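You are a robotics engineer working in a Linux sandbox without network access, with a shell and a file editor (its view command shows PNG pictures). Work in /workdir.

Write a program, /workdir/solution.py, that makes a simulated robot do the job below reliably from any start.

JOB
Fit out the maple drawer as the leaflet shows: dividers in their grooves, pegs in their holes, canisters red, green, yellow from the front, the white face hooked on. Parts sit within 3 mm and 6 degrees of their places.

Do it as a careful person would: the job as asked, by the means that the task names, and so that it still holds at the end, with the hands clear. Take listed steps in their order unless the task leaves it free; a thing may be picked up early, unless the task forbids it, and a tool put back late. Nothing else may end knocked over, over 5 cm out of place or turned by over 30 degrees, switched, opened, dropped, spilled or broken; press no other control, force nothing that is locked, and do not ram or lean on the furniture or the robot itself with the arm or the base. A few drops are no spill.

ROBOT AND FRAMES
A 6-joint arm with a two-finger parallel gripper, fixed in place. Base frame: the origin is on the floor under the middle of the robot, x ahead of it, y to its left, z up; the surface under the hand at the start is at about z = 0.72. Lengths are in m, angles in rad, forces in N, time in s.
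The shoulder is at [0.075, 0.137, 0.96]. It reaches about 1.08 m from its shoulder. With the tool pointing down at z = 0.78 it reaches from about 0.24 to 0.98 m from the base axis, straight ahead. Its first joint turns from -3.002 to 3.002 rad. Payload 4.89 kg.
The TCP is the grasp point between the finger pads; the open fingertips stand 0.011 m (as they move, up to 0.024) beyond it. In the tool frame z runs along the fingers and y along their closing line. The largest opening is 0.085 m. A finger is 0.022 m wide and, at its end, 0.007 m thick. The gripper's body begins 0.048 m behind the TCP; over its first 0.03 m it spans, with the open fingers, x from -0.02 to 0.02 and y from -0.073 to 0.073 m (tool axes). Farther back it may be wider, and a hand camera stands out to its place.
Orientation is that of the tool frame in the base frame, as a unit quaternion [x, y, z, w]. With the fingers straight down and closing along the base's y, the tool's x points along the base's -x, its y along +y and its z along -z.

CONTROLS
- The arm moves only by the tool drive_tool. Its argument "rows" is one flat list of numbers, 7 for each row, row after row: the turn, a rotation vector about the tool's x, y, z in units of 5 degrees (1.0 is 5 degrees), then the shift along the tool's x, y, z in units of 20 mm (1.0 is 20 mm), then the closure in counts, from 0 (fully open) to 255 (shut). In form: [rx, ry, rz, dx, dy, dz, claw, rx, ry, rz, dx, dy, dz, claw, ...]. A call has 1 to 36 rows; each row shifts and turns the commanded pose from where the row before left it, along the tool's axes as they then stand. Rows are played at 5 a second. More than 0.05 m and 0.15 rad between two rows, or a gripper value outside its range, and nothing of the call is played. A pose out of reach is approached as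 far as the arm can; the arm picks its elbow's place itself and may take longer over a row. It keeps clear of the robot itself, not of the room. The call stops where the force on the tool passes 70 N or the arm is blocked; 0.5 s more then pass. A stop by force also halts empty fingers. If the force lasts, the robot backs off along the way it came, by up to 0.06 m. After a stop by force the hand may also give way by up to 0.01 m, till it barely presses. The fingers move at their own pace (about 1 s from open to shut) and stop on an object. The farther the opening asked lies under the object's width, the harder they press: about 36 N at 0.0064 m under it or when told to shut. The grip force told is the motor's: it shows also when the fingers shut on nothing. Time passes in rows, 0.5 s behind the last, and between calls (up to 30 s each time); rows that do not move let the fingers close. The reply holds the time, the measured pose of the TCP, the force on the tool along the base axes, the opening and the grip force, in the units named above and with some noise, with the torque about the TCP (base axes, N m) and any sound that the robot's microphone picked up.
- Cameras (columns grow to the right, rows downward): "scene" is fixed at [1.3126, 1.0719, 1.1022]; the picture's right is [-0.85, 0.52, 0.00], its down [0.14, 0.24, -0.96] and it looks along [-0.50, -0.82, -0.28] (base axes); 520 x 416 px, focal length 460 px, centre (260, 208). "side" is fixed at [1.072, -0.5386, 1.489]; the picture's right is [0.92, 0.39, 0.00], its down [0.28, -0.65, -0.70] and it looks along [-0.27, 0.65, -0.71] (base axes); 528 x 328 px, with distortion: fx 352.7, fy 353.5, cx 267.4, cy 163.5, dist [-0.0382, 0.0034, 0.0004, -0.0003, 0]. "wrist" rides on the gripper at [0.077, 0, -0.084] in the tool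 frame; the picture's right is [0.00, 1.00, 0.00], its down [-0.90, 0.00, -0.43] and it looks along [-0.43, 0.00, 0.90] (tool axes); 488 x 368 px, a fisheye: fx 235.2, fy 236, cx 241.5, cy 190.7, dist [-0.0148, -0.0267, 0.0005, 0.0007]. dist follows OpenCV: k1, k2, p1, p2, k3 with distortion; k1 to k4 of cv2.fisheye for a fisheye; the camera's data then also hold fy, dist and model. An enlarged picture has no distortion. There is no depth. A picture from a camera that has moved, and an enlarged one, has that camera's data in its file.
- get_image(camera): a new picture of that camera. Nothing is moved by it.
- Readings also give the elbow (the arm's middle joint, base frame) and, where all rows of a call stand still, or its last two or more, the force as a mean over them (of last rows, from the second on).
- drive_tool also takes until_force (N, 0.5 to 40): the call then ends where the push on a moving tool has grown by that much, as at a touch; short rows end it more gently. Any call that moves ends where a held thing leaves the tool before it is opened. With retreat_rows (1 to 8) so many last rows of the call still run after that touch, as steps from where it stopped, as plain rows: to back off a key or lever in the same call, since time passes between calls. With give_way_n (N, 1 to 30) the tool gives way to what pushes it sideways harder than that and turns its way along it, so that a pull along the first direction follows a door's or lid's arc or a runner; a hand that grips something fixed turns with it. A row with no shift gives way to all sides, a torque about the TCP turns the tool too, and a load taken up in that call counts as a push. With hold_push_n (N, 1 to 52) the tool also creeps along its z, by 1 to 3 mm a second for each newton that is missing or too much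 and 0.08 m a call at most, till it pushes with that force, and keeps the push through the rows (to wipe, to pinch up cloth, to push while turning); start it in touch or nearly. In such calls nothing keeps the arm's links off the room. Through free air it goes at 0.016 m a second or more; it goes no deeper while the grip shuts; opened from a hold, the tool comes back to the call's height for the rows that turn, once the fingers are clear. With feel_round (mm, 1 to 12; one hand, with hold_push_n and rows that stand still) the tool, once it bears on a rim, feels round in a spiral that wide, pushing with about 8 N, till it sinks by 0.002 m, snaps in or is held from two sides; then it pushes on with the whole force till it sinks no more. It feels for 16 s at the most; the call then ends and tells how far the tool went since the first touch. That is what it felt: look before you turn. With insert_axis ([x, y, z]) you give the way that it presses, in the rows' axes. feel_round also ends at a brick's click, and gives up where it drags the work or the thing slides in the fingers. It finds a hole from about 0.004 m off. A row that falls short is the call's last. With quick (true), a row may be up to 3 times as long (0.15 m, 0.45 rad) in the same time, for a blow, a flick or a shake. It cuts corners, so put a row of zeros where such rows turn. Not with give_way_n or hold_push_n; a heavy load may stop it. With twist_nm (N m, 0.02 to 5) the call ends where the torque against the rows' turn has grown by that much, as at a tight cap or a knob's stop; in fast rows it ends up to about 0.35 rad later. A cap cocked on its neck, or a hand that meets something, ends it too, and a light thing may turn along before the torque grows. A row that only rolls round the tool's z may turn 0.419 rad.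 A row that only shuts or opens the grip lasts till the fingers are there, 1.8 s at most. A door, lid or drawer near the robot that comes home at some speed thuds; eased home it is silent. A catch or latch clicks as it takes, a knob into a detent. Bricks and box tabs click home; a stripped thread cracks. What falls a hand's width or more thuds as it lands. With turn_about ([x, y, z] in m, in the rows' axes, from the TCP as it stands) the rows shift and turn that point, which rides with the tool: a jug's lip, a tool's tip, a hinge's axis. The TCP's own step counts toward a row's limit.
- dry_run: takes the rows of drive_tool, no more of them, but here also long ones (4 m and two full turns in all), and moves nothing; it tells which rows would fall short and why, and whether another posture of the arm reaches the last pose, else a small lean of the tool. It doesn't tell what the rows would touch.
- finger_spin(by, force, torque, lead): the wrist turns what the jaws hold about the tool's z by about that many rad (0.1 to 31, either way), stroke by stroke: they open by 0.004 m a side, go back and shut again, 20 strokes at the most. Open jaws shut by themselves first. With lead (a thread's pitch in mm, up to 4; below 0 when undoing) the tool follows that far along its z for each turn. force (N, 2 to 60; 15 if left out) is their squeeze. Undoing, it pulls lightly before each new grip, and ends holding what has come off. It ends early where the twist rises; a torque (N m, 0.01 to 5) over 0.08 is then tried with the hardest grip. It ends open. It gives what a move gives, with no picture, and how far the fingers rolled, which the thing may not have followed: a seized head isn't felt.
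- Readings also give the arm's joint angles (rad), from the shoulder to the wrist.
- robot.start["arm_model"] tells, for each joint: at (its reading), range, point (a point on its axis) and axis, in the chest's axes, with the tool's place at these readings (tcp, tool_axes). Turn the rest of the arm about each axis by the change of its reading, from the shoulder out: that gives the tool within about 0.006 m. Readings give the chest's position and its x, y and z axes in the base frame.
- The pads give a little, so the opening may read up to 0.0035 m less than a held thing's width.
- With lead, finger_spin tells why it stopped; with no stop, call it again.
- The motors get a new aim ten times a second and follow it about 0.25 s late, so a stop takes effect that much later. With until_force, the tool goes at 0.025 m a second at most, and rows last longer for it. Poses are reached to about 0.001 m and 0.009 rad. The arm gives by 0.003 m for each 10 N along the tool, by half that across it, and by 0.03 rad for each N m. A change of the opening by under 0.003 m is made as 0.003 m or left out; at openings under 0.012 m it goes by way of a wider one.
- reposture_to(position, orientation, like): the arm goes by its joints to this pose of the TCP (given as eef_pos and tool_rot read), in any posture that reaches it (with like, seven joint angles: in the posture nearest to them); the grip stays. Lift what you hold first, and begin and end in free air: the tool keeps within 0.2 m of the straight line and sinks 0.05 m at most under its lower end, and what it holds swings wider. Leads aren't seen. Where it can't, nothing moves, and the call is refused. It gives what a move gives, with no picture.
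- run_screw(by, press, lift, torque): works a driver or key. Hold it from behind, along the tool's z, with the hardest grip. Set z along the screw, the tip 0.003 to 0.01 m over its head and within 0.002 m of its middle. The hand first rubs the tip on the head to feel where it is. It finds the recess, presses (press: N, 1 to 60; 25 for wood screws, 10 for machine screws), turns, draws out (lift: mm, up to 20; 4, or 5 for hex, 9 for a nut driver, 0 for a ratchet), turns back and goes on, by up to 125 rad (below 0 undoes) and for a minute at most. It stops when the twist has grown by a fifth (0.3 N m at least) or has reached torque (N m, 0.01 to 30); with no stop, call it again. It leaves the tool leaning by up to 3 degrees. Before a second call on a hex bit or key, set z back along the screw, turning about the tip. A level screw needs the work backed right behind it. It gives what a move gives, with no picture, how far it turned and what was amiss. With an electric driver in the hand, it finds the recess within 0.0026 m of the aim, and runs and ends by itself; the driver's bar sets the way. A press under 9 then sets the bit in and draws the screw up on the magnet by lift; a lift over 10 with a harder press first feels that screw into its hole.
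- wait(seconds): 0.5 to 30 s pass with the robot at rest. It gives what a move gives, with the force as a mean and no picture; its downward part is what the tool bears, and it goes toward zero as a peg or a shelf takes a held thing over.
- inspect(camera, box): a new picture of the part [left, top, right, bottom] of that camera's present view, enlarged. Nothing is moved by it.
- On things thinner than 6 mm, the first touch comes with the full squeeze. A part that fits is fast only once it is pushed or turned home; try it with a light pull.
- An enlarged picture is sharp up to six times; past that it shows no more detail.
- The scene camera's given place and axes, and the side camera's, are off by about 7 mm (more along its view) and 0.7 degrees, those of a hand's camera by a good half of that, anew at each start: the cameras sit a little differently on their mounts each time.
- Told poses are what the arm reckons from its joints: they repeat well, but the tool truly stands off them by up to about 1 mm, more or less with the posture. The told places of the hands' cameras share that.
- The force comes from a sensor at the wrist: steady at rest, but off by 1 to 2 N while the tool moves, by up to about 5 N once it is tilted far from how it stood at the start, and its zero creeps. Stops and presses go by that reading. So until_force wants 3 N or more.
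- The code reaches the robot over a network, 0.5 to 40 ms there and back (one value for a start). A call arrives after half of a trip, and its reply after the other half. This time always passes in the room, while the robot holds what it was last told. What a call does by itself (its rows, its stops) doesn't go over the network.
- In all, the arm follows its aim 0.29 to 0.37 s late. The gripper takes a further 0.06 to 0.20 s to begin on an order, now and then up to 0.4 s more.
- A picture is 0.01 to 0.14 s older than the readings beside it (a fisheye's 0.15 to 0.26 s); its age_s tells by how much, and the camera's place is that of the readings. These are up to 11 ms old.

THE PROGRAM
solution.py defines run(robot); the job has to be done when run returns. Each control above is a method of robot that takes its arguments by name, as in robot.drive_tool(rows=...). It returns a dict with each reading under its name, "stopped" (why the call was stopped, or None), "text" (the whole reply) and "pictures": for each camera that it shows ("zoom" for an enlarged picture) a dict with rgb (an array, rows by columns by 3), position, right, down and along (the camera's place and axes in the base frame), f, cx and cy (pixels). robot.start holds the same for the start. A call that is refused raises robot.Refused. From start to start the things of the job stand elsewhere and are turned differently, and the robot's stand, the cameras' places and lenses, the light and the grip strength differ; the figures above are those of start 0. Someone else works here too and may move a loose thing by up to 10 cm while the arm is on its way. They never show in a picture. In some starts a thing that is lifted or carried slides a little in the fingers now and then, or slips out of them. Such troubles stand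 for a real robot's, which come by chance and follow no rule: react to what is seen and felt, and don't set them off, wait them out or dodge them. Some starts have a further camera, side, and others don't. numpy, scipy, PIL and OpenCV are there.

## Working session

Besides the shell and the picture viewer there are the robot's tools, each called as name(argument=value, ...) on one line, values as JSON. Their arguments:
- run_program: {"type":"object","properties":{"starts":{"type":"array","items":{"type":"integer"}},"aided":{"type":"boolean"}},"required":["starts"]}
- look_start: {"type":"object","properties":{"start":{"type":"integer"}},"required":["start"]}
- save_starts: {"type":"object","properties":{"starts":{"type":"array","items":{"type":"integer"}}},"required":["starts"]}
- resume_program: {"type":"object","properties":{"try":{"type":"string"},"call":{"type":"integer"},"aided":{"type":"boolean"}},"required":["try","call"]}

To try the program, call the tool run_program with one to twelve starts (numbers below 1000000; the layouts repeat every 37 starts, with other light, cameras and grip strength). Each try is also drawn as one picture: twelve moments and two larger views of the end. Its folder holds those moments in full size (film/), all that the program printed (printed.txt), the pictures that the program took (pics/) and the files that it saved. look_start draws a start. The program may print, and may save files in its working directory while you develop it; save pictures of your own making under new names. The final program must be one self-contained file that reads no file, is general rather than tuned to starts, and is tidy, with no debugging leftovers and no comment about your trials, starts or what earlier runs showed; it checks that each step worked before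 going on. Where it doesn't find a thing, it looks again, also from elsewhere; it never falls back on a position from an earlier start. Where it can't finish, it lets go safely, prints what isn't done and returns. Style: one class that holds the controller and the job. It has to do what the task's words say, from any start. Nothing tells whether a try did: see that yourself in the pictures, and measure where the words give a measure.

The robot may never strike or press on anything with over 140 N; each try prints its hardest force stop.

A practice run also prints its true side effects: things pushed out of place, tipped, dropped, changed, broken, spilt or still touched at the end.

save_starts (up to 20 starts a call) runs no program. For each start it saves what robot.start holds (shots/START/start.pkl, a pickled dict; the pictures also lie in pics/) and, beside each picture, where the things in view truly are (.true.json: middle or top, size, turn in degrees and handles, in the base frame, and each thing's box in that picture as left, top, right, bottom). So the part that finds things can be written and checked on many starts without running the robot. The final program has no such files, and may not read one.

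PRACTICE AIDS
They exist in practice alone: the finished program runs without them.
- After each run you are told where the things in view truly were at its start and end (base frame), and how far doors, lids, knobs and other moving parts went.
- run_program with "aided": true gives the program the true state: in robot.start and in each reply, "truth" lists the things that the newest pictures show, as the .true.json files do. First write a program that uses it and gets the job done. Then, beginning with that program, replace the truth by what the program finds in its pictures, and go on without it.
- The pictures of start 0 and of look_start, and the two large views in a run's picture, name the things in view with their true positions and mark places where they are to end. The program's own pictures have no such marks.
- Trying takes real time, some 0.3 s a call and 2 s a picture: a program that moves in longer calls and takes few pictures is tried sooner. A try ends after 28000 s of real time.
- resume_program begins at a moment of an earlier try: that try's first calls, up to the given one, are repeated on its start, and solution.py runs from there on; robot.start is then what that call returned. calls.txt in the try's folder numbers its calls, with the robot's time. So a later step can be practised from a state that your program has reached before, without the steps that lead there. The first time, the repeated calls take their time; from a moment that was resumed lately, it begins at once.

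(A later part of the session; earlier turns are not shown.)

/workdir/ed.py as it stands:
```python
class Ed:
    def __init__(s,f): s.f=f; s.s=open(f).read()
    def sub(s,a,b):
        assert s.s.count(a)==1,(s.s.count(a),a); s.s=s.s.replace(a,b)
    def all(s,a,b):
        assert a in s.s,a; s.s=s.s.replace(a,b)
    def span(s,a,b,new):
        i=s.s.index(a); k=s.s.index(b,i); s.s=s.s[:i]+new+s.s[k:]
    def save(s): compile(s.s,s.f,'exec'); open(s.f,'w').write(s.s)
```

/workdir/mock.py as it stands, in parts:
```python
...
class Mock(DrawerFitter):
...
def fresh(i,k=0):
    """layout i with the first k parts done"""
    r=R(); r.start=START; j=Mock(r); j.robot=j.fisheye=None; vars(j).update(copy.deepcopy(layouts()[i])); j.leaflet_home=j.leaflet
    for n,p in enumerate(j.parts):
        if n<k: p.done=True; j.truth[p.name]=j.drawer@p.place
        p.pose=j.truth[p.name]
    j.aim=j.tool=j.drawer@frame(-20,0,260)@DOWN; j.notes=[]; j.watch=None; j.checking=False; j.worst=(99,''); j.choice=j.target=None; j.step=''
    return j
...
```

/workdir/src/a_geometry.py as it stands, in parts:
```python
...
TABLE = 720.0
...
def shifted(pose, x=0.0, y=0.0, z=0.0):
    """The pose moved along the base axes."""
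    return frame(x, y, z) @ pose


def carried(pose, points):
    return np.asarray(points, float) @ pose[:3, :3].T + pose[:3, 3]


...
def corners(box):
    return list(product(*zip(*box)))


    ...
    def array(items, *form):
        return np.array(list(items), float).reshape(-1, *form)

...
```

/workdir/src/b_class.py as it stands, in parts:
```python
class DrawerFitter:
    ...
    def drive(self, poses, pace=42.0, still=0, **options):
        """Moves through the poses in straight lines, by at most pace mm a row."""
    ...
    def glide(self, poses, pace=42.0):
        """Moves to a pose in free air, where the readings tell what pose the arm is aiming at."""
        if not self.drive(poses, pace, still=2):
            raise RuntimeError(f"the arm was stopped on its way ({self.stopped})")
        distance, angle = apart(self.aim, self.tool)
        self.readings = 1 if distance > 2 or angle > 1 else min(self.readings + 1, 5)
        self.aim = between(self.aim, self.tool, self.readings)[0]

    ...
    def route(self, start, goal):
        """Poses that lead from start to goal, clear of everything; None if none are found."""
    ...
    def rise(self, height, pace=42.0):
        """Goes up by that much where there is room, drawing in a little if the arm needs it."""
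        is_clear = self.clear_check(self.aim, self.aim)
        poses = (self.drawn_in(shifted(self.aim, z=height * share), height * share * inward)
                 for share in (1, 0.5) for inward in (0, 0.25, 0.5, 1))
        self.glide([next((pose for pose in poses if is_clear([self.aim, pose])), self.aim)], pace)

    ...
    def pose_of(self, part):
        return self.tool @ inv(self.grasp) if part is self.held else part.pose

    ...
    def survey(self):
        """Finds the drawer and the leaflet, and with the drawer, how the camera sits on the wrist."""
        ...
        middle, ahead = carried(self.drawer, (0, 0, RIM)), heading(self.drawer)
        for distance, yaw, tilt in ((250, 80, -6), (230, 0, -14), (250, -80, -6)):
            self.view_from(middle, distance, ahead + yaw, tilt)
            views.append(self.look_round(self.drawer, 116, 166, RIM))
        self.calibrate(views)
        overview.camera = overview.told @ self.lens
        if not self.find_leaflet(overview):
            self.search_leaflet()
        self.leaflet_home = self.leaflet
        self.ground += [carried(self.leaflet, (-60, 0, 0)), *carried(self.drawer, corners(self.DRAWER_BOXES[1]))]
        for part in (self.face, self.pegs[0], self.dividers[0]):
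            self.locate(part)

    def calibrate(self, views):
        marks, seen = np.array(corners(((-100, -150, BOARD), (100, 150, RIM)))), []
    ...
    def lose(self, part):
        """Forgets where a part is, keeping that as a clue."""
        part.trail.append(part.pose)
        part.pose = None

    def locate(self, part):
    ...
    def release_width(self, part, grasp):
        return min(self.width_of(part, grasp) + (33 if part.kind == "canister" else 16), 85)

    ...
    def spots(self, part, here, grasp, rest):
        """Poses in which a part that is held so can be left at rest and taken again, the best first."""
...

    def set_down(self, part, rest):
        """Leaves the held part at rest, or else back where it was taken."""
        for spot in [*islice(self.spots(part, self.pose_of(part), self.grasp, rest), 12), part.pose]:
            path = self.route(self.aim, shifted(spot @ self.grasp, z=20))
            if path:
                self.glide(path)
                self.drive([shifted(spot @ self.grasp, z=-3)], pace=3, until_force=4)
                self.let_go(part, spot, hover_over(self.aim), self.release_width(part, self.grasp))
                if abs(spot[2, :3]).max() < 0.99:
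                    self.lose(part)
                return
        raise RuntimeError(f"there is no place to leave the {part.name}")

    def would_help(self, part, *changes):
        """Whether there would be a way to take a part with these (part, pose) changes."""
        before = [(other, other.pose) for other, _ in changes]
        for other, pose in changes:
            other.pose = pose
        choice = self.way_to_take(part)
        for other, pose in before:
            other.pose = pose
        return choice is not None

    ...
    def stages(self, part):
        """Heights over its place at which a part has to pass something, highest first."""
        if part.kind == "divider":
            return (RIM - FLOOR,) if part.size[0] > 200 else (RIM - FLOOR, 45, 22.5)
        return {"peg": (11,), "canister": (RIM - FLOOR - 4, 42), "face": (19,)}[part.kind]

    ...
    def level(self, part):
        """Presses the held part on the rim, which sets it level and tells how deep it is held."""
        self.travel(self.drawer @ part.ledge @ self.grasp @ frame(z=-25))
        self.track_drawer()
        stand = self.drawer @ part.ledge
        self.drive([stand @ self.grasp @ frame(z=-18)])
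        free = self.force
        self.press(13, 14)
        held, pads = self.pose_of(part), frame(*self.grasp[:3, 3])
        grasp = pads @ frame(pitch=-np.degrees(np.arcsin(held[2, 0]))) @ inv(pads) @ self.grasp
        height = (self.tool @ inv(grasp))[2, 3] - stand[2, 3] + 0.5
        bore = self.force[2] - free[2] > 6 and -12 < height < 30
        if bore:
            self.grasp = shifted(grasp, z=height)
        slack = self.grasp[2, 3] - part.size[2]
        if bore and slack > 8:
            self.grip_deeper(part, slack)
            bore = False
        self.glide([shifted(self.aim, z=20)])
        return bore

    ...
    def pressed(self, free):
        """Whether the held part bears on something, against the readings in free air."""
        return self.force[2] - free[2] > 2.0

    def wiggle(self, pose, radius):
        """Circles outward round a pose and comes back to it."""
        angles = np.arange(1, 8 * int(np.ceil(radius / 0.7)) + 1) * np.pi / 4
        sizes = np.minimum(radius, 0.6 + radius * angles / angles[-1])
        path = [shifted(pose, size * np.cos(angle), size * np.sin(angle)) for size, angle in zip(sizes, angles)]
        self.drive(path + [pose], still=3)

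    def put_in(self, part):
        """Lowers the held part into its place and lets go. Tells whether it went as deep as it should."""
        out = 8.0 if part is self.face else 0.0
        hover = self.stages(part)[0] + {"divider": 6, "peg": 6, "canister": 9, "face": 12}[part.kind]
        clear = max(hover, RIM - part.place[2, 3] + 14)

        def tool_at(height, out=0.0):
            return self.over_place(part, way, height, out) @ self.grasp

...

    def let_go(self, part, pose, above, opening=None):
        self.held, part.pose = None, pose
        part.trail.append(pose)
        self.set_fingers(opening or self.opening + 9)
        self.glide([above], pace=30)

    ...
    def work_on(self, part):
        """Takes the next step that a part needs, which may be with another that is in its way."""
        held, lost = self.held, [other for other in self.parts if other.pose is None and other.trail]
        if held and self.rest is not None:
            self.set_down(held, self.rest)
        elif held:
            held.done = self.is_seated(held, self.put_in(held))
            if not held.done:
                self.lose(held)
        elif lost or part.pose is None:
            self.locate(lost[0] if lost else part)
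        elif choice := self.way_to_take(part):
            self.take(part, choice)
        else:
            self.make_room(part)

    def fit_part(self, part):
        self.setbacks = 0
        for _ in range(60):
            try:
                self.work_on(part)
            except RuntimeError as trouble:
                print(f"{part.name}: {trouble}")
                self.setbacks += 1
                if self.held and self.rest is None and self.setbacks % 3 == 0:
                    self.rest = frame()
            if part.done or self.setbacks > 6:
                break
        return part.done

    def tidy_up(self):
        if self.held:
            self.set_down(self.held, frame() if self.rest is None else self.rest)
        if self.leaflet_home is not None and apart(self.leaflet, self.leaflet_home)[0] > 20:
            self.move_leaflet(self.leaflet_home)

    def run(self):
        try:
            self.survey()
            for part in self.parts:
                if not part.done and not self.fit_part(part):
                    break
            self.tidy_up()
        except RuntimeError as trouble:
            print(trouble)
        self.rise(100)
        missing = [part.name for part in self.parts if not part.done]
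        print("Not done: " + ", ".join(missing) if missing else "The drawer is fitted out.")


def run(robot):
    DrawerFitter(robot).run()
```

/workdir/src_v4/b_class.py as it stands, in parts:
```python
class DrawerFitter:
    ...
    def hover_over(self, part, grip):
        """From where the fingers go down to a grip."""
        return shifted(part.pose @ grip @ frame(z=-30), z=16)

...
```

```bash
cd /workdir && awk '/> fit_part second plain/,/> fit_part back short/' runs/028_start62/dev.txt | cut -c1-200 | head -190
```

```text
> fit_part second plain divider t122
> take second plain divider t122
  #83 t124.7 11r [ 820.1 -225.2  811.2] F [0.54, -0.06, 0.63] T [-0.03, 0.04, 0.01] w19.8 
> check_place second plain divider t125
    scan walnut 84 [0.6] (821.17 -225.34 725.28|1.59 0.00 0.00)
    fit walnut [84] q0.92 (821.09 -225.16 725.34|1.24 0.00 0.00) d (-0.08 0.19 0.06|-0.34 0.00 0.00)
    fit walnut [84] q0.85 (821.08 -225.23 725.36|1.22 0.01 0.00) d (-0.02 -0.07 0.02|-0.03 0.00 0.00)
    fit walnut [84] q0.92 (821.09 -225.16 725.34|1.24 0.00 0.00) d (-0.08 0.19 0.06|-0.34 0.00 0.00)
    fit walnut [84] q0.85 (821.08 -225.23 725.36|1.22 0.01 0.00) d (-0.02 -0.07 0.02|-0.03 0.00 0.00)
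  = 0.557148067956053 q0.85 (-0.02 -0.07 0.02|-0.03 0.00 0.00)
  #85 t125.9 2r [ 820.2 -225.3  796.6] F [0.4, 0.1, -0.3] T [0.0, 0.05, 0.0] w19.8 
  #86 t128.0 7r until_force=5 [ 820.3 -225.4  765.6] F [0.1, -0.7, 0.1] T [0.1, 0.0, 0.0] w19.8 
  #87 t129.2 1r [ 820.3 -225.4  765.7] F [0.41, -0.56, 0.46] T [0.09, 0.05, -0.01] w8.0 
  #88 t130.7 4r [ 820.5 -225.4  800.4] F [0.22, 0.1, -0.77] T [0.01, 0.06, -0.01] w8.0 
  took cost 0 open 20 slant 0 grip (0.00 0.00 41.00|0.00 0.00 0.00) rest False
> put_in second plain divider t131
> level second plain divider t131
  #89 t133.0 8r [765.2 -25.5 862.7] F [0.42, 0.1, -0.27] T [0.04, 0.08, 0.0] w8.0 
    fit maple [90] q0.93 (766.10 130.13 719.45|0.06 0.00 0.03) d (-0.24 -0.27 0.00|-0.00 0.00 -0.00)
  #91 t133.9 1r [764.9 -25.6 854.8] F [0.7, -0.1, 0.0] T [0.02, 0.09, 0.01] w8.0 
  #92 t137.3 14r hold_push_n=13 [765.5 -25.9 837.5] F [-2.4, 0.22, 9.51] T [0.1, 0.38, -0.01] w8.0 
  #93 t138.6 3r [765.5 -26.  851.1] F [0.42, 0.12, -0.54] T [-0.02, 0.07, 0.0] w8.0 
  grasp (-0.78 -0.03 40.63|0.00 -0.11 0.00) drawer (766.10 130.13 719.45|0.06 0.00 0.03) True held (766.20 -26.05 810.47|-0.00 0.11 -0.11)
  #94 t141.1 9r [730.7 166.4 852.6] F [0.76, -0.4, -0.01] T [0.08, 0.06, 0.01] w8.0 
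> sight second plain divider t141
    fit walnut [95] q0.63 (731.64 166.96 811.67|-0.01 0.17 0.39) d (-0.31 -0.03 -0.00|-0.00 -0.00 0.00)
    fit walnut [95] q0.71 (731.64 166.95 811.67|-0.01 0.17 0.39) d (0.00 -0.01 0.00|0.00 0.00 0.00)
    fit maple [96] q0.67 (766.51 130.33 719.45|0.15 0.00 0.03) d (0.41 0.20 0.00|0.09 0.00 0.00)
  grasp (-0.48 0.01 40.63|0.00 -0.11 -0.00) drawer (766.51 130.33 719.45|0.15 0.00 0.03) None held (731.64 166.94 811.67|-0.01 0.17 0.39)
  #97 t142.7 4r [765.8 166.7 844.4] F [0.24, -0.95, -0.24] T [0.15, -0.02, 0.01] w8.0 
  #98 t144.3 5r [765.9 166.8 835.6] F [0.13, -0.23, 0.44] T [0.02, 0.01, -0.01] w8.0 
  #99 t146.1 16r until_force=14 [765.  166.9 821.6] F [-0.1, -0.3, 0.6] T [0.06, -0.34, -0.01] w8.0 stopped in row 6: the force on the tool changed by as much as was aske
  #100 t147.9 6r [766.8 166.1 862.1] F [0.12, 0.14, -0.26] T [-0.02, -0.04, -0.01] w8.0 
> level second plain divider t148
  #101 t150.2 8r [766.9 -25.8 863.3] F [0.6, -0.98, -0.71] T [0.09, 0.09, 0.0] w8.0 
    fit maple [102] q0.90 (765.93 130.42 719.45|0.11 0.00 0.03) d (-0.58 0.09 0.00|-0.04 0.00 -0.00)
  #103 t151.1 1r [766.1 -24.9 856.1] F [0.6, -0.5, -0.2] T [0.07, 0.06, 0.0] w8.0 
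  #104 t154.6 14r hold_push_n=13 [766.6 -25.7 836.2] F [0.22, -0.08, 6.86] T [0.07, 0.4, -0.02] w8.0 
  #105 t155.8 3r [766.3 -25.6 850.5] F [0.19, -0.71, -0.03] T [0.14, 0.02, -0.01] w8.0 
  grasp (-0.48 0.01 39.33|0.00 -0.23 -0.00) drawer (765.93 130.42 719.45|0.11 0.00 0.03) True held (766.78 -25.53 811.17|0.34 -0.00 0.11)
  #106 t158.3 9r [732.  167.4 851.4] F [0.52, -0.36, -0.03] T [0.05, 0.04, 0.02] w8.0 
> sight second plain divider t158
    fit walnut [107] q0.65 (733.04 167.84 811.92|0.26 0.03 0.09) d (-0.09 0.07 -0.00|-0.00 -0.00 0.00)
    fit walnut [107] q0.75 (733.02 167.82 811.92|0.26 0.03 0.09) d (-0.02 -0.01 0.00|-0.00 0.00 -0.00)
    fit maple [108] q0.72 (766.58 130.51 719.45|0.13 0.00 0.03) d (0.64 0.09 0.00|0.02 0.00 0.00)
  grasp (-0.36 -0.05 39.33|0.00 -0.23 -0.00) drawer (766.58 130.51 719.45|0.13 0.00 0.03) None held (732.91 167.72 811.92|0.26 0.03 0.09)
  #109 t159.9 4r [766.7 166.6 843.2] F [0.42, -0.35, -0.48] T [0.06, 0.02, 0.02] w8.0 
  #110 t161.6 5r [766.4 166.7 834.4] F [-1.04, -0.69, 1.42] T [0.1, -0.05, 0.02] w8.0 
  #111 t163.2 16r until_force=14 [765.6 166.7 819.2] F [0.7, -0.2, 1.1] T [0.07, 0.05, 0.02] w8.0 stopped in row 6: the force on the tool changed by as much as was aske
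  #112 t165.1 6r [767.4 166.7 860.9] F [0.04, -0.61, -0.76] T [0.1, 0.0, -0.01] w8.0 
> level second plain divider t165
  #113 t167.2 7r [766.8 -25.6 862. ] F [-0.07, -0.83, -0.04] T [0.01, -0.05, -0.01] w8.0 
    fit maple [114] q0.91 (766.18 130.31 719.45|0.01 0.00 0.03) d (-0.40 -0.21 -0.00|-0.12 0.00 -0.00)
  #115 t168.1 1r [765.1 -25.7 855.3] F [0.1, -0.4, -0.3] T [0.05, 0.01, 0.02] w8.0 
  #116 t171.5 14r hold_push_n=13 [766.1 -25.9 834.5] F [0.44, -0.05, 6.86] T [0.12, 0.34, 0.01] w8.0 
  #117 t172.8 3r [766.1 -25.7 848.8] F [-0.13, -0.33, -0.84] T [0.04, -0.01, -0.01] w8.0 
  grasp (-0.36 -0.05 37.63|0.00 0.23 0.00) drawer (766.18 130.31 719.45|0.01 0.00 0.03) True held (766.46 -25.50 811.17|-0.12 0.00 0.23)
  #118 t175.3 9r [731.1 167.  849.1] F [0.8, -0.15, -0.34] T [0.05, 0.09, 0.0] w8.0 
> sight second plain divider t175
    fit walnut [119] q0.67 (731.93 167.32 811.43|-0.10 -0.06 0.24) d (-0.01 -0.02 -0.00|-0.00 -0.00 -0.00)
    fit walnut [119] q0.74 (731.92 167.31 811.43|-0.10 -0.06 0.24) d (-0.00 -0.01 -0.00|0.00 0.00 0.00)
    fit maple [120] q0.74 (766.53 130.46 719.45|0.15 0.00 0.03) d (0.35 0.15 0.00|0.13 0.00 0.00)
  grasp (-0.35 -0.01 37.63|0.00 0.23 -0.00) drawer (766.53 130.46 719.45|0.15 0.00 0.03) None held (731.92 167.29 811.43|-0.10 -0.06 0.23)
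  #121 t176.9 4r [766.2 167.  841.2] F [-0.12, -0.76, -0.02] T [0.15, -0.07, 0.01] w8.0 
  #122 t178.5 5r [766.1 166.8 832.6] F [-0.61, -0.97, 0.34] T [0.14, -0.07, -0.01] w8.0 
  #123 t180.2 16r until_force=14 [765.5 166.5 818.3] F [0.0, -0.1, -1.4] T [0.04, -0.08, 0.0] w8.0 stopped in row 6: the force on the tool changed by as much as was aske
  #124 t182.1 6r [766.8 166.9 859.3] F [0.02, -0.39, -0.08] T [0.05, 0.02, 0.0] w8.0 
> level second plain divider t182
  #125 t184.2 7r [765.7 -25.7 860.1] F [0.25, -1.03, -0.27] T [0.09, 0.04, 0.0] w8.0 
    fit maple [126] q0.90 (765.93 130.27 719.45|0.09 0.00 0.03) d (-0.60 -0.19 0.00|-0.05 0.00 -0.00)
  #127 t185.1 1r [765.6 -25.6 852.5] F [0.5, -0.4, -0.6] T [0.05, 0.07, 0.01] w8.0 
  #128 t188.6 14r hold_push_n=13 [765.8 -25.6 833. ] F [0.25, -0.35, 7.35] T [0.11, 0.33, 0.0] w8.0 
  #129 t189.8 3r [765.6 -25.8 847.4] F [0.2, 0.1, -0.35] T [0.0, 0.05, 0.0] w8.0 
  grasp (-0.35 -0.01 36.13|0.00 0.46 0.00) drawer (765.93 130.27 719.45|0.09 0.00 0.03) True held (766.24 -25.86 811.28|-0.23 -0.46 -0.11)
  #130 t192.3 9r [730.8 167.3 848.2] F [0.24, -0.13, -0.19] T [0.08, -0.02, 0.01] w8.0 
> sight second plain divider t192
    fit walnut [131] q0.41 (732.72 167.81 812.19|-0.25 -0.11 0.18) d (1.14 0.33 -0.00|-0.00 -0.00 -0.00)
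    fit walnut [131] q0.49 (735.23 167.88 812.19|-0.25 -0.11 0.18) d (0.26 0.09 -0.00|-0.00 -0.00 0.00)
    fit maple [132] q0.72 (766.21 130.63 719.45|0.19 0.00 0.03) d (0.28 0.36 0.00|0.10 0.00 0.00)
  grasp (-4.00 -0.43 36.13|0.01 0.46 0.00) drawer (766.21 130.63 719.45|0.19 0.00 0.03) None held (735.23 167.87 812.19|-0.25 -0.11 0.17)
  #133 t193.9 4r [762.1 166.8 841.7] F [-1.04, -0.04, 3.2] T [0.0, 0.42, 0.0] w8.0 
  #134 t195.6 5r [763.1 166.7 831.1] F [2.32, 0.84, 3.96] T [-0.07, 0.38, -0.03] w8.0 
  #135 t197.6 16r until_force=14 [763.3 166.2 807.2] F [0.5, 0.0, 1.2] T [0.04, -0.06, 0.01] w8.0 stopped in row 8: the force on the tool changed by as much as was aske
  #136 t199.7 7r [760.8 166.8 856.7] F [0.4, -0.09, -0.69] T [0.04, 0.06, 0.0] w8.0 
> level second plain divider t200
  #137 t202.2 9r [762.7 -26.9 859.8] F [-0.23, -0.09, 3.72] T [0.14, -0.32, 0.08] w8.0 
    fit maple [138] q0.85 (765.56 130.12 719.45|0.14 0.00 0.03) d (-0.65 -0.50 0.00|-0.05 0.00 -0.00)
  #139 t203.1 1r [762.1 -27.1 852.5] F [-0.7, 0.4, 3.9] T [0.08, -0.3, 0.07] w8.0 
  #140 t206.6 14r hold_push_n=13 [762.1 -27.2 841.9] F [-1.04, 0.68, 8.78] T [0.12, -0.11, 0.01] w8.0 
  #141 t207.8 3r [761.3 -26.  856.1] F [-0.19, -0.38, -0.17] T [0.06, 0.0, 0.0] w8.0 
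  grasp (-4.00 -0.43 36.13|0.01 0.46 0.00) drawer (765.56 130.12 719.45|0.14 0.00 0.03) False held (764.87 -25.44 819.93|-0.24 0.69 0.23)
second plain divider: the second plain divider did not go in
> set_down second plain divider t208
  #142 t209.8 6r [771.8 -92.7 776. ] F [0.41, -0.43, -0.25] T [0.0, -0.01, 0.02] w8.0 
  #143 t211.6 8r until_force=4 [772.4 -92.7 764. ] F [1.0, 0.0, 0.5] T [0.0, 0.05, 0.01] w8.0 stopped in row 7: the force on the tool changed by as much as was aske
> let_go second plain divider t212
  #144 t212.9 1r [772.4 -92.7 764. ] F [0.91, 0.13, 0.61] T [0.03, 0.12, 0.01] w24.0 
  #145 t214.3 4r [772.  -92.6 810.2] F [0.18, -0.07, -0.03] T [0.04, 0.04, 0.01] w24.0 
  left (776.42 -92.74 720.00|-0.24 0.00 0.00)
> take second plain divider t214
  #146 t215.7 3r [776.5 -92.7 806.9] F [0.54, -0.27, -0.14] T [0.03, 0.05, 0.01] w19.8 
> check_place second plain divider t216
    scan walnut 147 [0.63] (772.67 -92.74 720.00|-0.24 0.00 0.00)
    fit walnut [147] q0.83 (772.98 -92.03 720.05|-0.01 0.00 0.00) d (0.31 0.71 0.05|0.22 0.00 0.00)
    fit walnut [147] q0.77 (772.98 -92.00 720.06|-0.05 0.00 0.00) d (0.00 0.03 0.01|-0.04 0.00 0.00)
    fit walnut [147] q0.77 (775.53 -92.03 720.05|-0.02 0.00 0.00) d (-0.89 0.71 0.05|0.21 0.00 0.00)
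    fit walnut [147] q0.77 (772.98 -92.00 720.06|-0.05 0.00 0.00) d (0.78 0.03 0.01|-0.03 0.00 0.00)
  = 3.5177333026907274 q0.77 (0.78 0.03 0.01|-0.03 0.00 0.00)
  #148 t216.9 2r [773.2 -91.9 791.1] F [0.4, -0.3, -0.5] T [0.05, 0.05, 0.01] w19.8 
  #149 t219.0 7r until_force=5 [772.9 -91.9 760.5] F [0.0, -0.1, 0.1] T [0.02, -0.02, 0.02] w19.8 
  #150 t220.2 1r [772.9 -91.9 760.5] F [-0.19, -0.52, 0.2] T [0.06, -0.02, 0.02] w8.0 
  #151 t221.7 4r [772.8 -91.8 795.7] F [0.31, -0.47, -0.18] T [0.11, 0.09, -0.01] w8.0 
  took cost 0 open 20 slant 0 grip (0.00 0.00 41.00|0.00 0.00 0.00) rest False
> put_in second plain divider t222
> level second plain divider t222
  #152 t223.3 5r [766.2 -25.6 862.7] F [-0.01, 0.35, 0.01] T [0.03, 0.06, 0.01] w8.0 
    fit maple [153] q0.91 (766.12 130.17 719.45|0.07 0.00 0.03) d (0.57 0.05 0.00|-0.07 0.00 -0.00)
  #154 t224.3 1r [766.  -25.9 855. ] F [0.3, 0.2, -0.1] T [-0.03, 0.02, 0.01] w8.0 
  #155 t227.7 14r hold_push_n=13 [765.8 -25.8 838.4] F [-2.68, 0.21, 9.63] T [0.13, 0.36, 0.0] w8.0 
  #156 t229.0 3r [765.9 -26.  851.2] F [0.2, -0.16, -0.38] T [0.04, 0.02, -0.01] w8.0 
  grasp (-0.09 -0.03 41.53|0.00 0.00 0.00) drawer (766.12 130.17 719.45|0.07 0.00 0.03) True held (765.90 -26.05 809.67|0.34 0.11 -0.11)
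  #157 t231.5 9r [731.8 167.1 852.4] F [0.86, -0.25, -0.19] T [0.08, 0.07, 0.01] w8.0 
> sight second plain divider t232
    fit walnut [158] q0.74 (731.32 167.31 811.01|0.35 0.10 -0.14) d (-1.02 -0.00 0.00|0.01 0.00 0.00)
    fit walnut [158] q0.76 (731.32 167.31 811.01|0.36 0.10 -0.14) d (0.01 0.00 -0.00|0.00 0.00 -0.00)
    fit maple [159] q0.68 (766.64 130.71 719.45|0.20 0.00 0.03) d (0.52 0.54 0.00|0.13 -0.00 0.00)
  grasp (0.93 -0.04 41.53|-0.01 0.00 -0.00) drawer (766.64 130.71 719.45|0.20 0.00 0.03) None held (731.32 167.20 811.01|0.36 0.10 -0.14)
  #160 t233.1 4r [767.7 167.4 844.6] F [0.37, -1.17, -0.28] T [0.17, 0.02, 0.02] w8.0 
  #161 t234.7 5r [767.2 167.3 836.6] F [-1.49, -0.66, 2.26] T [0.09, -0.09, -0.01] w8.0 
> wiggle t235
  #162 t239.4 20r [767.1 166.7 835.8] F [-2.64, -1.17, 0.32] T [0.05, 0.05, -0.07] w8.0 
  #163 t240.8 4r [767.1 166.7 834.7] F [-0.48, -0.22, -0.03] T [0.02, 0.05, 0.0] w8.0 
  #164 t244.7 16r until_force=14 [767.1 167.2 768.3] F [-1.41, -0.4, 5.85] T [0.04, -0.3, 0.0] w8.0 
> let_go second plain divider t245
  #165 t246.6 1r [767.  167.2 768.4] F [0.13, -0.14, 0.11] T [0.02, 0.04, 0.01] w16.6 
  #166 t248.3 5r [767.5 167.2 844.9] F [0.06, 0.0, -0.16] T [-0.02, 0.07, 0.0] w16.6 
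> is_seated second plain divider t248
> shows_in_place second plain divider t248
    fit walnut [167] q0.61 (766.75 167.92 727.48|0.16 0.00 0.03) d (0.25 0.86 0.02|-0.04 -0.00 -0.00)
  = True q0.61 (0.25 0.86 0.02|-0.04 -0.00 -0.00)
STATE 167
> fit_part back short divider t248
```

```bash
cd /workdir && cat >> t33.py <<'E'
for name in ('long n','first ','second'):
    F=np.array([r[8] for r in ok if r[3]==name]); P=np.array([r[5] for r in ok if r[3]==name]); print(name,len(F),F.mean(0),F.std(0),P.mean(0))
E
python3 t33.py | tail -3; cat build.py mkD.sh planD.py; cat plan1.py plan2.py | head -40
```

```text
long n 69 [-1.23  0.15  5.51] [0.55 0.56 1.11] [-0.06  0.01  0.18]
first  61 [-1.34 -0.02  5.22] [0.83 0.43 1.  ] [-0.17  0.02  0.26]
second 58 [-1.37 -0.15  5.54] [0.87 0.47 1.13] [-0.15 -0.12  0.26]
import sys,pickle,zlib,base64
"""build.py [dev|planX.py] [RUN CALL]"""
src=open('/workdir/src/a_geometry.py').read()+open('/workdir/src/b_class.py').read()
if len(sys.argv)>1:
    src+=open('/workdir/src/z_dev.py').read()+('\ndef PLAN(job): job.run()\n' if sys.argv[1]=='dev' else '\n'+open(sys.argv[1]).read())
if len(sys.argv)>2:
    st=pickle.load(open(f'/workdir/runs/{sys.argv[2]}/states.pkl','rb'))[int(sys.argv[3])]
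    src+='\nRESUME = (%s, %r)\n'%(sys.argv[3],base64.b64encode(zlib.compress(st)))
open('/workdir/solution.py','w').write(src); compile(src,'solution.py','exec')
#!/bin/bash
# mkD.sh "{'divider':.6}" [RUN CALL]
sed "s/KINDS_PLACEHOLDER/$1/" planD.py > /tmp/planD.py; python3 build.py /tmp/planD.py $2 $3
KINDS = KINDS_PLACEHOLDER
def PLAN(job):
    play = job.play; todo = {}
    def dropping(rows, **o):
        p = job.held
        if p and p.name in todo and not o and job.rest is None:
            moving = [i for i, r in enumerate(rows) if any(abs(v) > 1e-3 for v in r[:6])]
            if todo[p.name] < len(moving):
                i = moving[todo.pop(p.name)]; job.aim_fingers(job.opening + 14); job.held = None
                play(rows[:i] + [[*r[:6], job.claw] for r in rows[i:i + 4]] + [[0] * 6 + [job.claw]] * 2)
                job.aim, job.readings = job.tool, 0; p.trail.append(job.tool @ inv(job.grasp)); p.pose = None
                raise RuntimeError('DROPPED')
            todo[p.name] -= len(moving)
        return play(rows, **o)
    job.play = dropping
    job.survey()
    rnd = np.random.default_rng(int(job.drawer[0, 3] * 1000) % 100000)
    if not RESUME:
        for p in job.parts:
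            if rnd.random() < KINDS.get(p.kind, 0): todo[p.name] = int(rnd.integers(1, 12))
    print(' todo', todo)
    for p in job.parts:
        if not p.done and not job.fit_part(p):
            print('FAILED', p.name)
            if job.held: break
        if not todo and not job.held and not RESUME: break
    job.tidy_up()
def PLAN(job):
    job.survey()
    for p in job.dividers[:2]: job.fit_part(p)
def tr(job,name):
    print('   TRUTH',[t for t in (job.robot.truth or []) if name in str(t)])
    for t in []:
        if name in t['name']: print('   TRUTH',t['name'],{k:v for k,v in t.items() if k not in('name','box')})
def PLAN(job):
    global VERBOSE
    VERBOSE=False
    job.survey()
    p=job.dividers[1]
    job.locate(p)
    job.grips=lambda part:[(0,grip_at(0,41),24)]
    job.take(p,job.grips)
    job.sight(p); tr(job,'long plain')
    job.grasp=grip_at(0,41)
    D=job.drawer
    goal=D@frame(0,-156,RIM+25)@job.grasp
    job.travel(goal,still=0)
    def err(g): print('      err',_show(inv(g@DOWN)@job.tool@DOWN))
    err(goal)
    for _ in range(5): job.read(job.robot.wait(seconds=.5)); err(goal)
    g=job.tool
    for d in ((3,0,0),(0,-1,0),(0,.4,0),(0,30,0),(-3,-29.4,0)):
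        g=shifted(g,*d); ch=inv(job.tool)@shifted(job.tool,*d); job.play([[0,0,0,*ch[:3,3]/20,job.claw]]); err(g)
        for _ in range(3): job.read(job.robot.wait(seconds=.5)); err(g)
    job.sight(p); tr(job,'long plain'); job.grasp=grip_at(0,41)
    # level on the side wall, pitched by 3 degrees
    job.drive([D@frame(0,-156,RIM+20,pitch=3)@job.grasp],still=3)
    job.drive([D@frame(0,-156,RIM-5,pitch=3)@job.grasp],pace=3,until_force=4)
    for _ in range(8):
        job.drive([shifted(job.tool,z=-1.5)],still=3); print('      ',_show(job.tool@DOWN))
        if job.force[2]>14: break
    job.sight(p); tr(job,'long plain'); job.grasp=grip_at(0,41)
    job.drive([shifted(job.tool,z=15)],still=3)
    job.drive([D@frame(0,-156,RIM+12,pitch=0)@job.grasp],still=3)
    for _ in range(3):
        job.play([[0]*6+[job.claw]]*8,hold_push_n=12); print('      ',_show(job.tool@DOWN))
    job.read(job.robot.wait(seconds=.5)); print('      ',_show(job.tool@DOWN))
```

```bash
cd /workdir && export OMP_NUM_THREADS=1 OPENBLAS_NUM_THREADS=1 && cat > e2.py <<'E'
from ed import Ed
b=Ed('src/b_class.py')
b.span('    def wiggle(','    def put_in(','''    def wiggle(self, pose, radius):
        """Circles outward round a pose, sinking a little, and comes back to the middle."""
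        angles = np.arange(1, 8 * int(np.ceil(radius / 0.7)) + 1) * np.pi / 4
        shares = angles / angles[-1]
        sizes = np.minimum(radius, 0.6 + radius * shares)
        path = [shifted(pose, *step) for step in zip(sizes * np.cos(angles), sizes * np.sin(angles), -2 * shares)]
        self.drive(path + [shifted(pose, z=-2)], still=3)

''')
b.span('        free = self.force\n        for height in self.stages(part):','    def let_go(','''        free = self.force
        # A long divider that bears on one end tips in the fingers with too little force to be felt.
        unfelt = part in self.dividers[:3]
        for height in self.stages(part):
            self.drive([tool_at(height + 2.5), tool_at(height - 3)], pace=7, still=0 if unfelt else 3)
            if unfelt or self.pressed(free):
                self.wiggle(tool_at(height - 3), radius)
                if self.pressed(free):
                    return False
        return True

''')
b.span('    def set_down(','    def would_help(','''    def set_down(self, part, rest):
        """Leaves the held part at rest, or else back where it was taken, or else on what is right under it."""
        here = self.pose_of(part)
        for spot in [*islice(self.spots(part, here, self.grasp, rest), 12), part.pose]:
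            path = self.route(self.aim, shifted(spot @ self.grasp, z=20))
            if path:
                self.glide(path)
                break
        else:
            spot = shifted(here, z=TABLE - carried(here, corners(part.body))[:, 2].min())
        self.drive([shifted(spot @ self.grasp, z=-3)], pace=3, until_force=4)
        pose = spot if path else self.pose_of(part)
        self.let_go(part, pose, hover_over(self.aim), self.release_width(part, self.grasp))
        if not path or abs(spot[2, :3]).max() < 0.99:
            self.lose(part)

''')
b.sub('''        self.leaflet_home = self.leaflet
        self.ground += [carried(self.leaflet, (-60, 0, 0)), *carried(self.drawer, corners(self.DRAWER_BOXES[1]))]
        for part in (self.face, self.pegs[0], self.dividers[0]):
            self.locate(part)
''','''        self.ground += [carried(self.leaflet, (-60, 0, 0)), *carried(self.drawer, corners(self.DRAWER_BOXES[1]))]
        for part in (self.face, self.pegs[0], self.dividers[0]):
            self.locate(part)
        self.leaflet_home = self.leaflet
''')
b.sub('''        if held and self.rest is not None:
            self.set_down''','''        if self.leaflet_home is None:
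            self.survey()
        elif held and self.rest is not None:
            self.set_down''')
b.sub("            except RuntimeError as trouble:\n                print(f\"{part.name}: {trouble}\")","            except (RuntimeError, ValueError) as trouble:\n                print(f\"{part.name}: {trouble}\")")
b.span('    def run(self):','        missing =','''    def run(self):
        for part in self.parts:
            if not part.done and not self.fit_part(part):
                break
        try:
            self.tidy_up()
            self.rise(100)
        except RuntimeError as trouble:
            print(trouble)
''')
b.save()
E
python3 e2.py; sed -n '/def tidy_up/,$p' src/b_class.py
```

```text
    def tidy_up(self):
        if self.held:
            self.set_down(self.held, frame() if self.rest is None else self.rest)
        if self.leaflet_home is not None and apart(self.leaflet, self.leaflet_home)[0] > 20:
            self.move_leaflet(self.leaflet_home)

    def run(self):
        for part in self.parts:
            if not part.done and not self.fit_part(part):
                break
        try:
            self.tidy_up()
            self.rise(100)
        except RuntimeError as trouble:
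            print(trouble)
        missing = [part.name for part in self.parts if not part.done]
        print("Not done: " + ", ".join(missing) if missing else "The drawer is fitted out.")


def run(robot):
    DrawerFitter(robot).run()
```

```bash
cd /workdir && export OMP_NUM_THREADS=1 OPENBLAS_NUM_THREADS=1 && cat > e3.py <<'E'
from ed import Ed
b=Ed('src/b_class.py')
b.sub("except (RuntimeError, ValueError) as trouble:","except (RuntimeError, ValueError, self.robot.Refused) as trouble:")
b.sub('''        try:
            self.tidy_up()
            self.rise(100)
        except RuntimeError as trouble:
            print(trouble)
''','''        for step in (self.tidy_up, partial(self.rise, 100)):
            try:
                step()
            except RuntimeError as trouble:
                print(trouble)
''')
b.save()
m=Ed('mock.py')
m.sub("j=Mock(r); j.robot=j.fisheye=None;","j=Mock(r); j.fisheye=None; j.robot=SimpleNamespace(Refused=KeyError);")
m.save()
E
python3 e3.py; (python3 mock.py $(seq 0 18) > /tmp/m1.txt 2>&1 & python3 mock.py $(seq 19 36) > /tmp/m2.txt 2>&1; wait); cat /tmp/m1.txt /tmp/m2.txt | cut -c1-200
```

```text
0 True worst 0 put ['leaflet [   0. -280.]', 'hold c67 s47 o85', 'set [-145.  395.   34.] up1.0'] 8s
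1 True worst 0 put ['leaflet [   0. -240.]', 'hold c40 s43 o85', 'set [-77. 393.  34.] up1.0'] 7s
2 True worst 0 put ['hold c22 s35 o85', 'set [-69. 382.  34.] up1.0'] 5s
3 True worst 0 put ['leaflet [   0. -320.]', 'hold c20 s43 o85', 'set [-52. 373.  34.] up1.0'] 8s
4 True worst 0 put ['hold c58 s39 o85', 'set [-45. 397.  34.] up1.0'] 5s
5 True worst 0 put [] 4s
6 True worst 0 put ['hold c30 s35 o85', 'set [ -9. 381.  34.] up1.0'] 5s
7 True worst 0 put [] 4s
8 True worst 0 put ['leaflet [ -10. -240.]', 'hold c38 s39 o85', 'set [-53. 361.  34.] up1.0'] 7s
9 True worst 0 put ['hold c12 s35 o85', 'set [-209.  296.   34.] up1.0', 'leaflet [   0. -280.]', 'hold c28 s43 o85', 'set [-109.  356.   34.] up1.0'] 7s
10 True worst 0 put ['hold c48 s35 o85', 'set [-50. 378.  34.] up1.0'] 5s
11 True worst 0 put ['leaflet [   0. -280.]', 'hold c38 s43 o85', 'set [-77. 410.  34.] up1.0'] 8s
12 True worst 0 put [] 4s
13 True worst 0 put ['hold c5 s15 o85', 'set [-276.  358.   34.] up1.0', 'leaflet [   0. -280.]', 'hold c22 s47 o85', 'set [-116.  379.   34.] up1.0'] 9s
14 True worst 0 put ['hold c112 s35 o85', 'set [-42. 392.  34.] up1.0'] 5s
15 True worst 0 put ['leaflet [   0. -280.]', 'hold c26 s43 o85', 'set [-47. 408.  34.] up1.0'] 7s
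16 True worst 0 put ['leaflet [ -40. -280.]', 'hold c46 s43 o85', 'set [-99. 394.  34.] up1.0'] 7s
17 True worst 0 put [] 4s
18 True worst 0 put [] 4s
19 True worst 0 put ['leaflet [   0. -200.]', 'hold c13 s39 o85', 'set [-69. 397.  34.] up1.0'] 6s
20 True worst 0 put ['hold c39 s39 o85', 'set [-54. 358.  34.] up1.0'] 5s
21 True worst 0 put [] 4s
22 True worst 0 put ['hold c36 s39 o85', 'set [-95. 387.  34.] up1.0'] 5s
23 True worst 0 put [] 5s
24 True worst 0 put [] 4s
25 True worst 0 put ['hold c33 s35 o85', 'set [ 30. 358.  34.] up1.0'] 4s
26 True worst 0 put ['hold c5 s15 o85', 'set [ 91. 334.  34.] up1.0'] 4s
27 True worst 0 put ['hold c44 s39 o85', 'set [-115.  365.   34.] up1.0'] 5s
28 True worst 0 put ['hold c27 s35 o85', 'set [-42. 393.  34.] up1.0'] 5s
29 True worst 0 put ['hold c29 s35 o85', 'set [-50. 348.  34.] up1.0'] 5s
30 True worst 0 put ['hold c36 s25 o85', 'set [-71. 375.  34.] up1.0'] 5s
31 True worst 0 put [] 4s
32 True worst 0 put ['hold c25 s39 o85', 'set [-68. 374.  34.] up1.0'] 4s
33 True worst 0 put [] 4s
34 True worst 0 put ['leaflet [-100. -240.]', 'hold c63 s43 o85', 'set [-71. 352.  34.] up1.0'] 8s
35 True worst 0 put [] 4s
36 True worst 0 put ['leaflet [   0. -360.]', 'hold c38 s43 o85', 'set [-175.  369.   34.] up1.0'] 9s
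```

```bash
cd /workdir && python3 build.py dev
```

```text
(no output)
```

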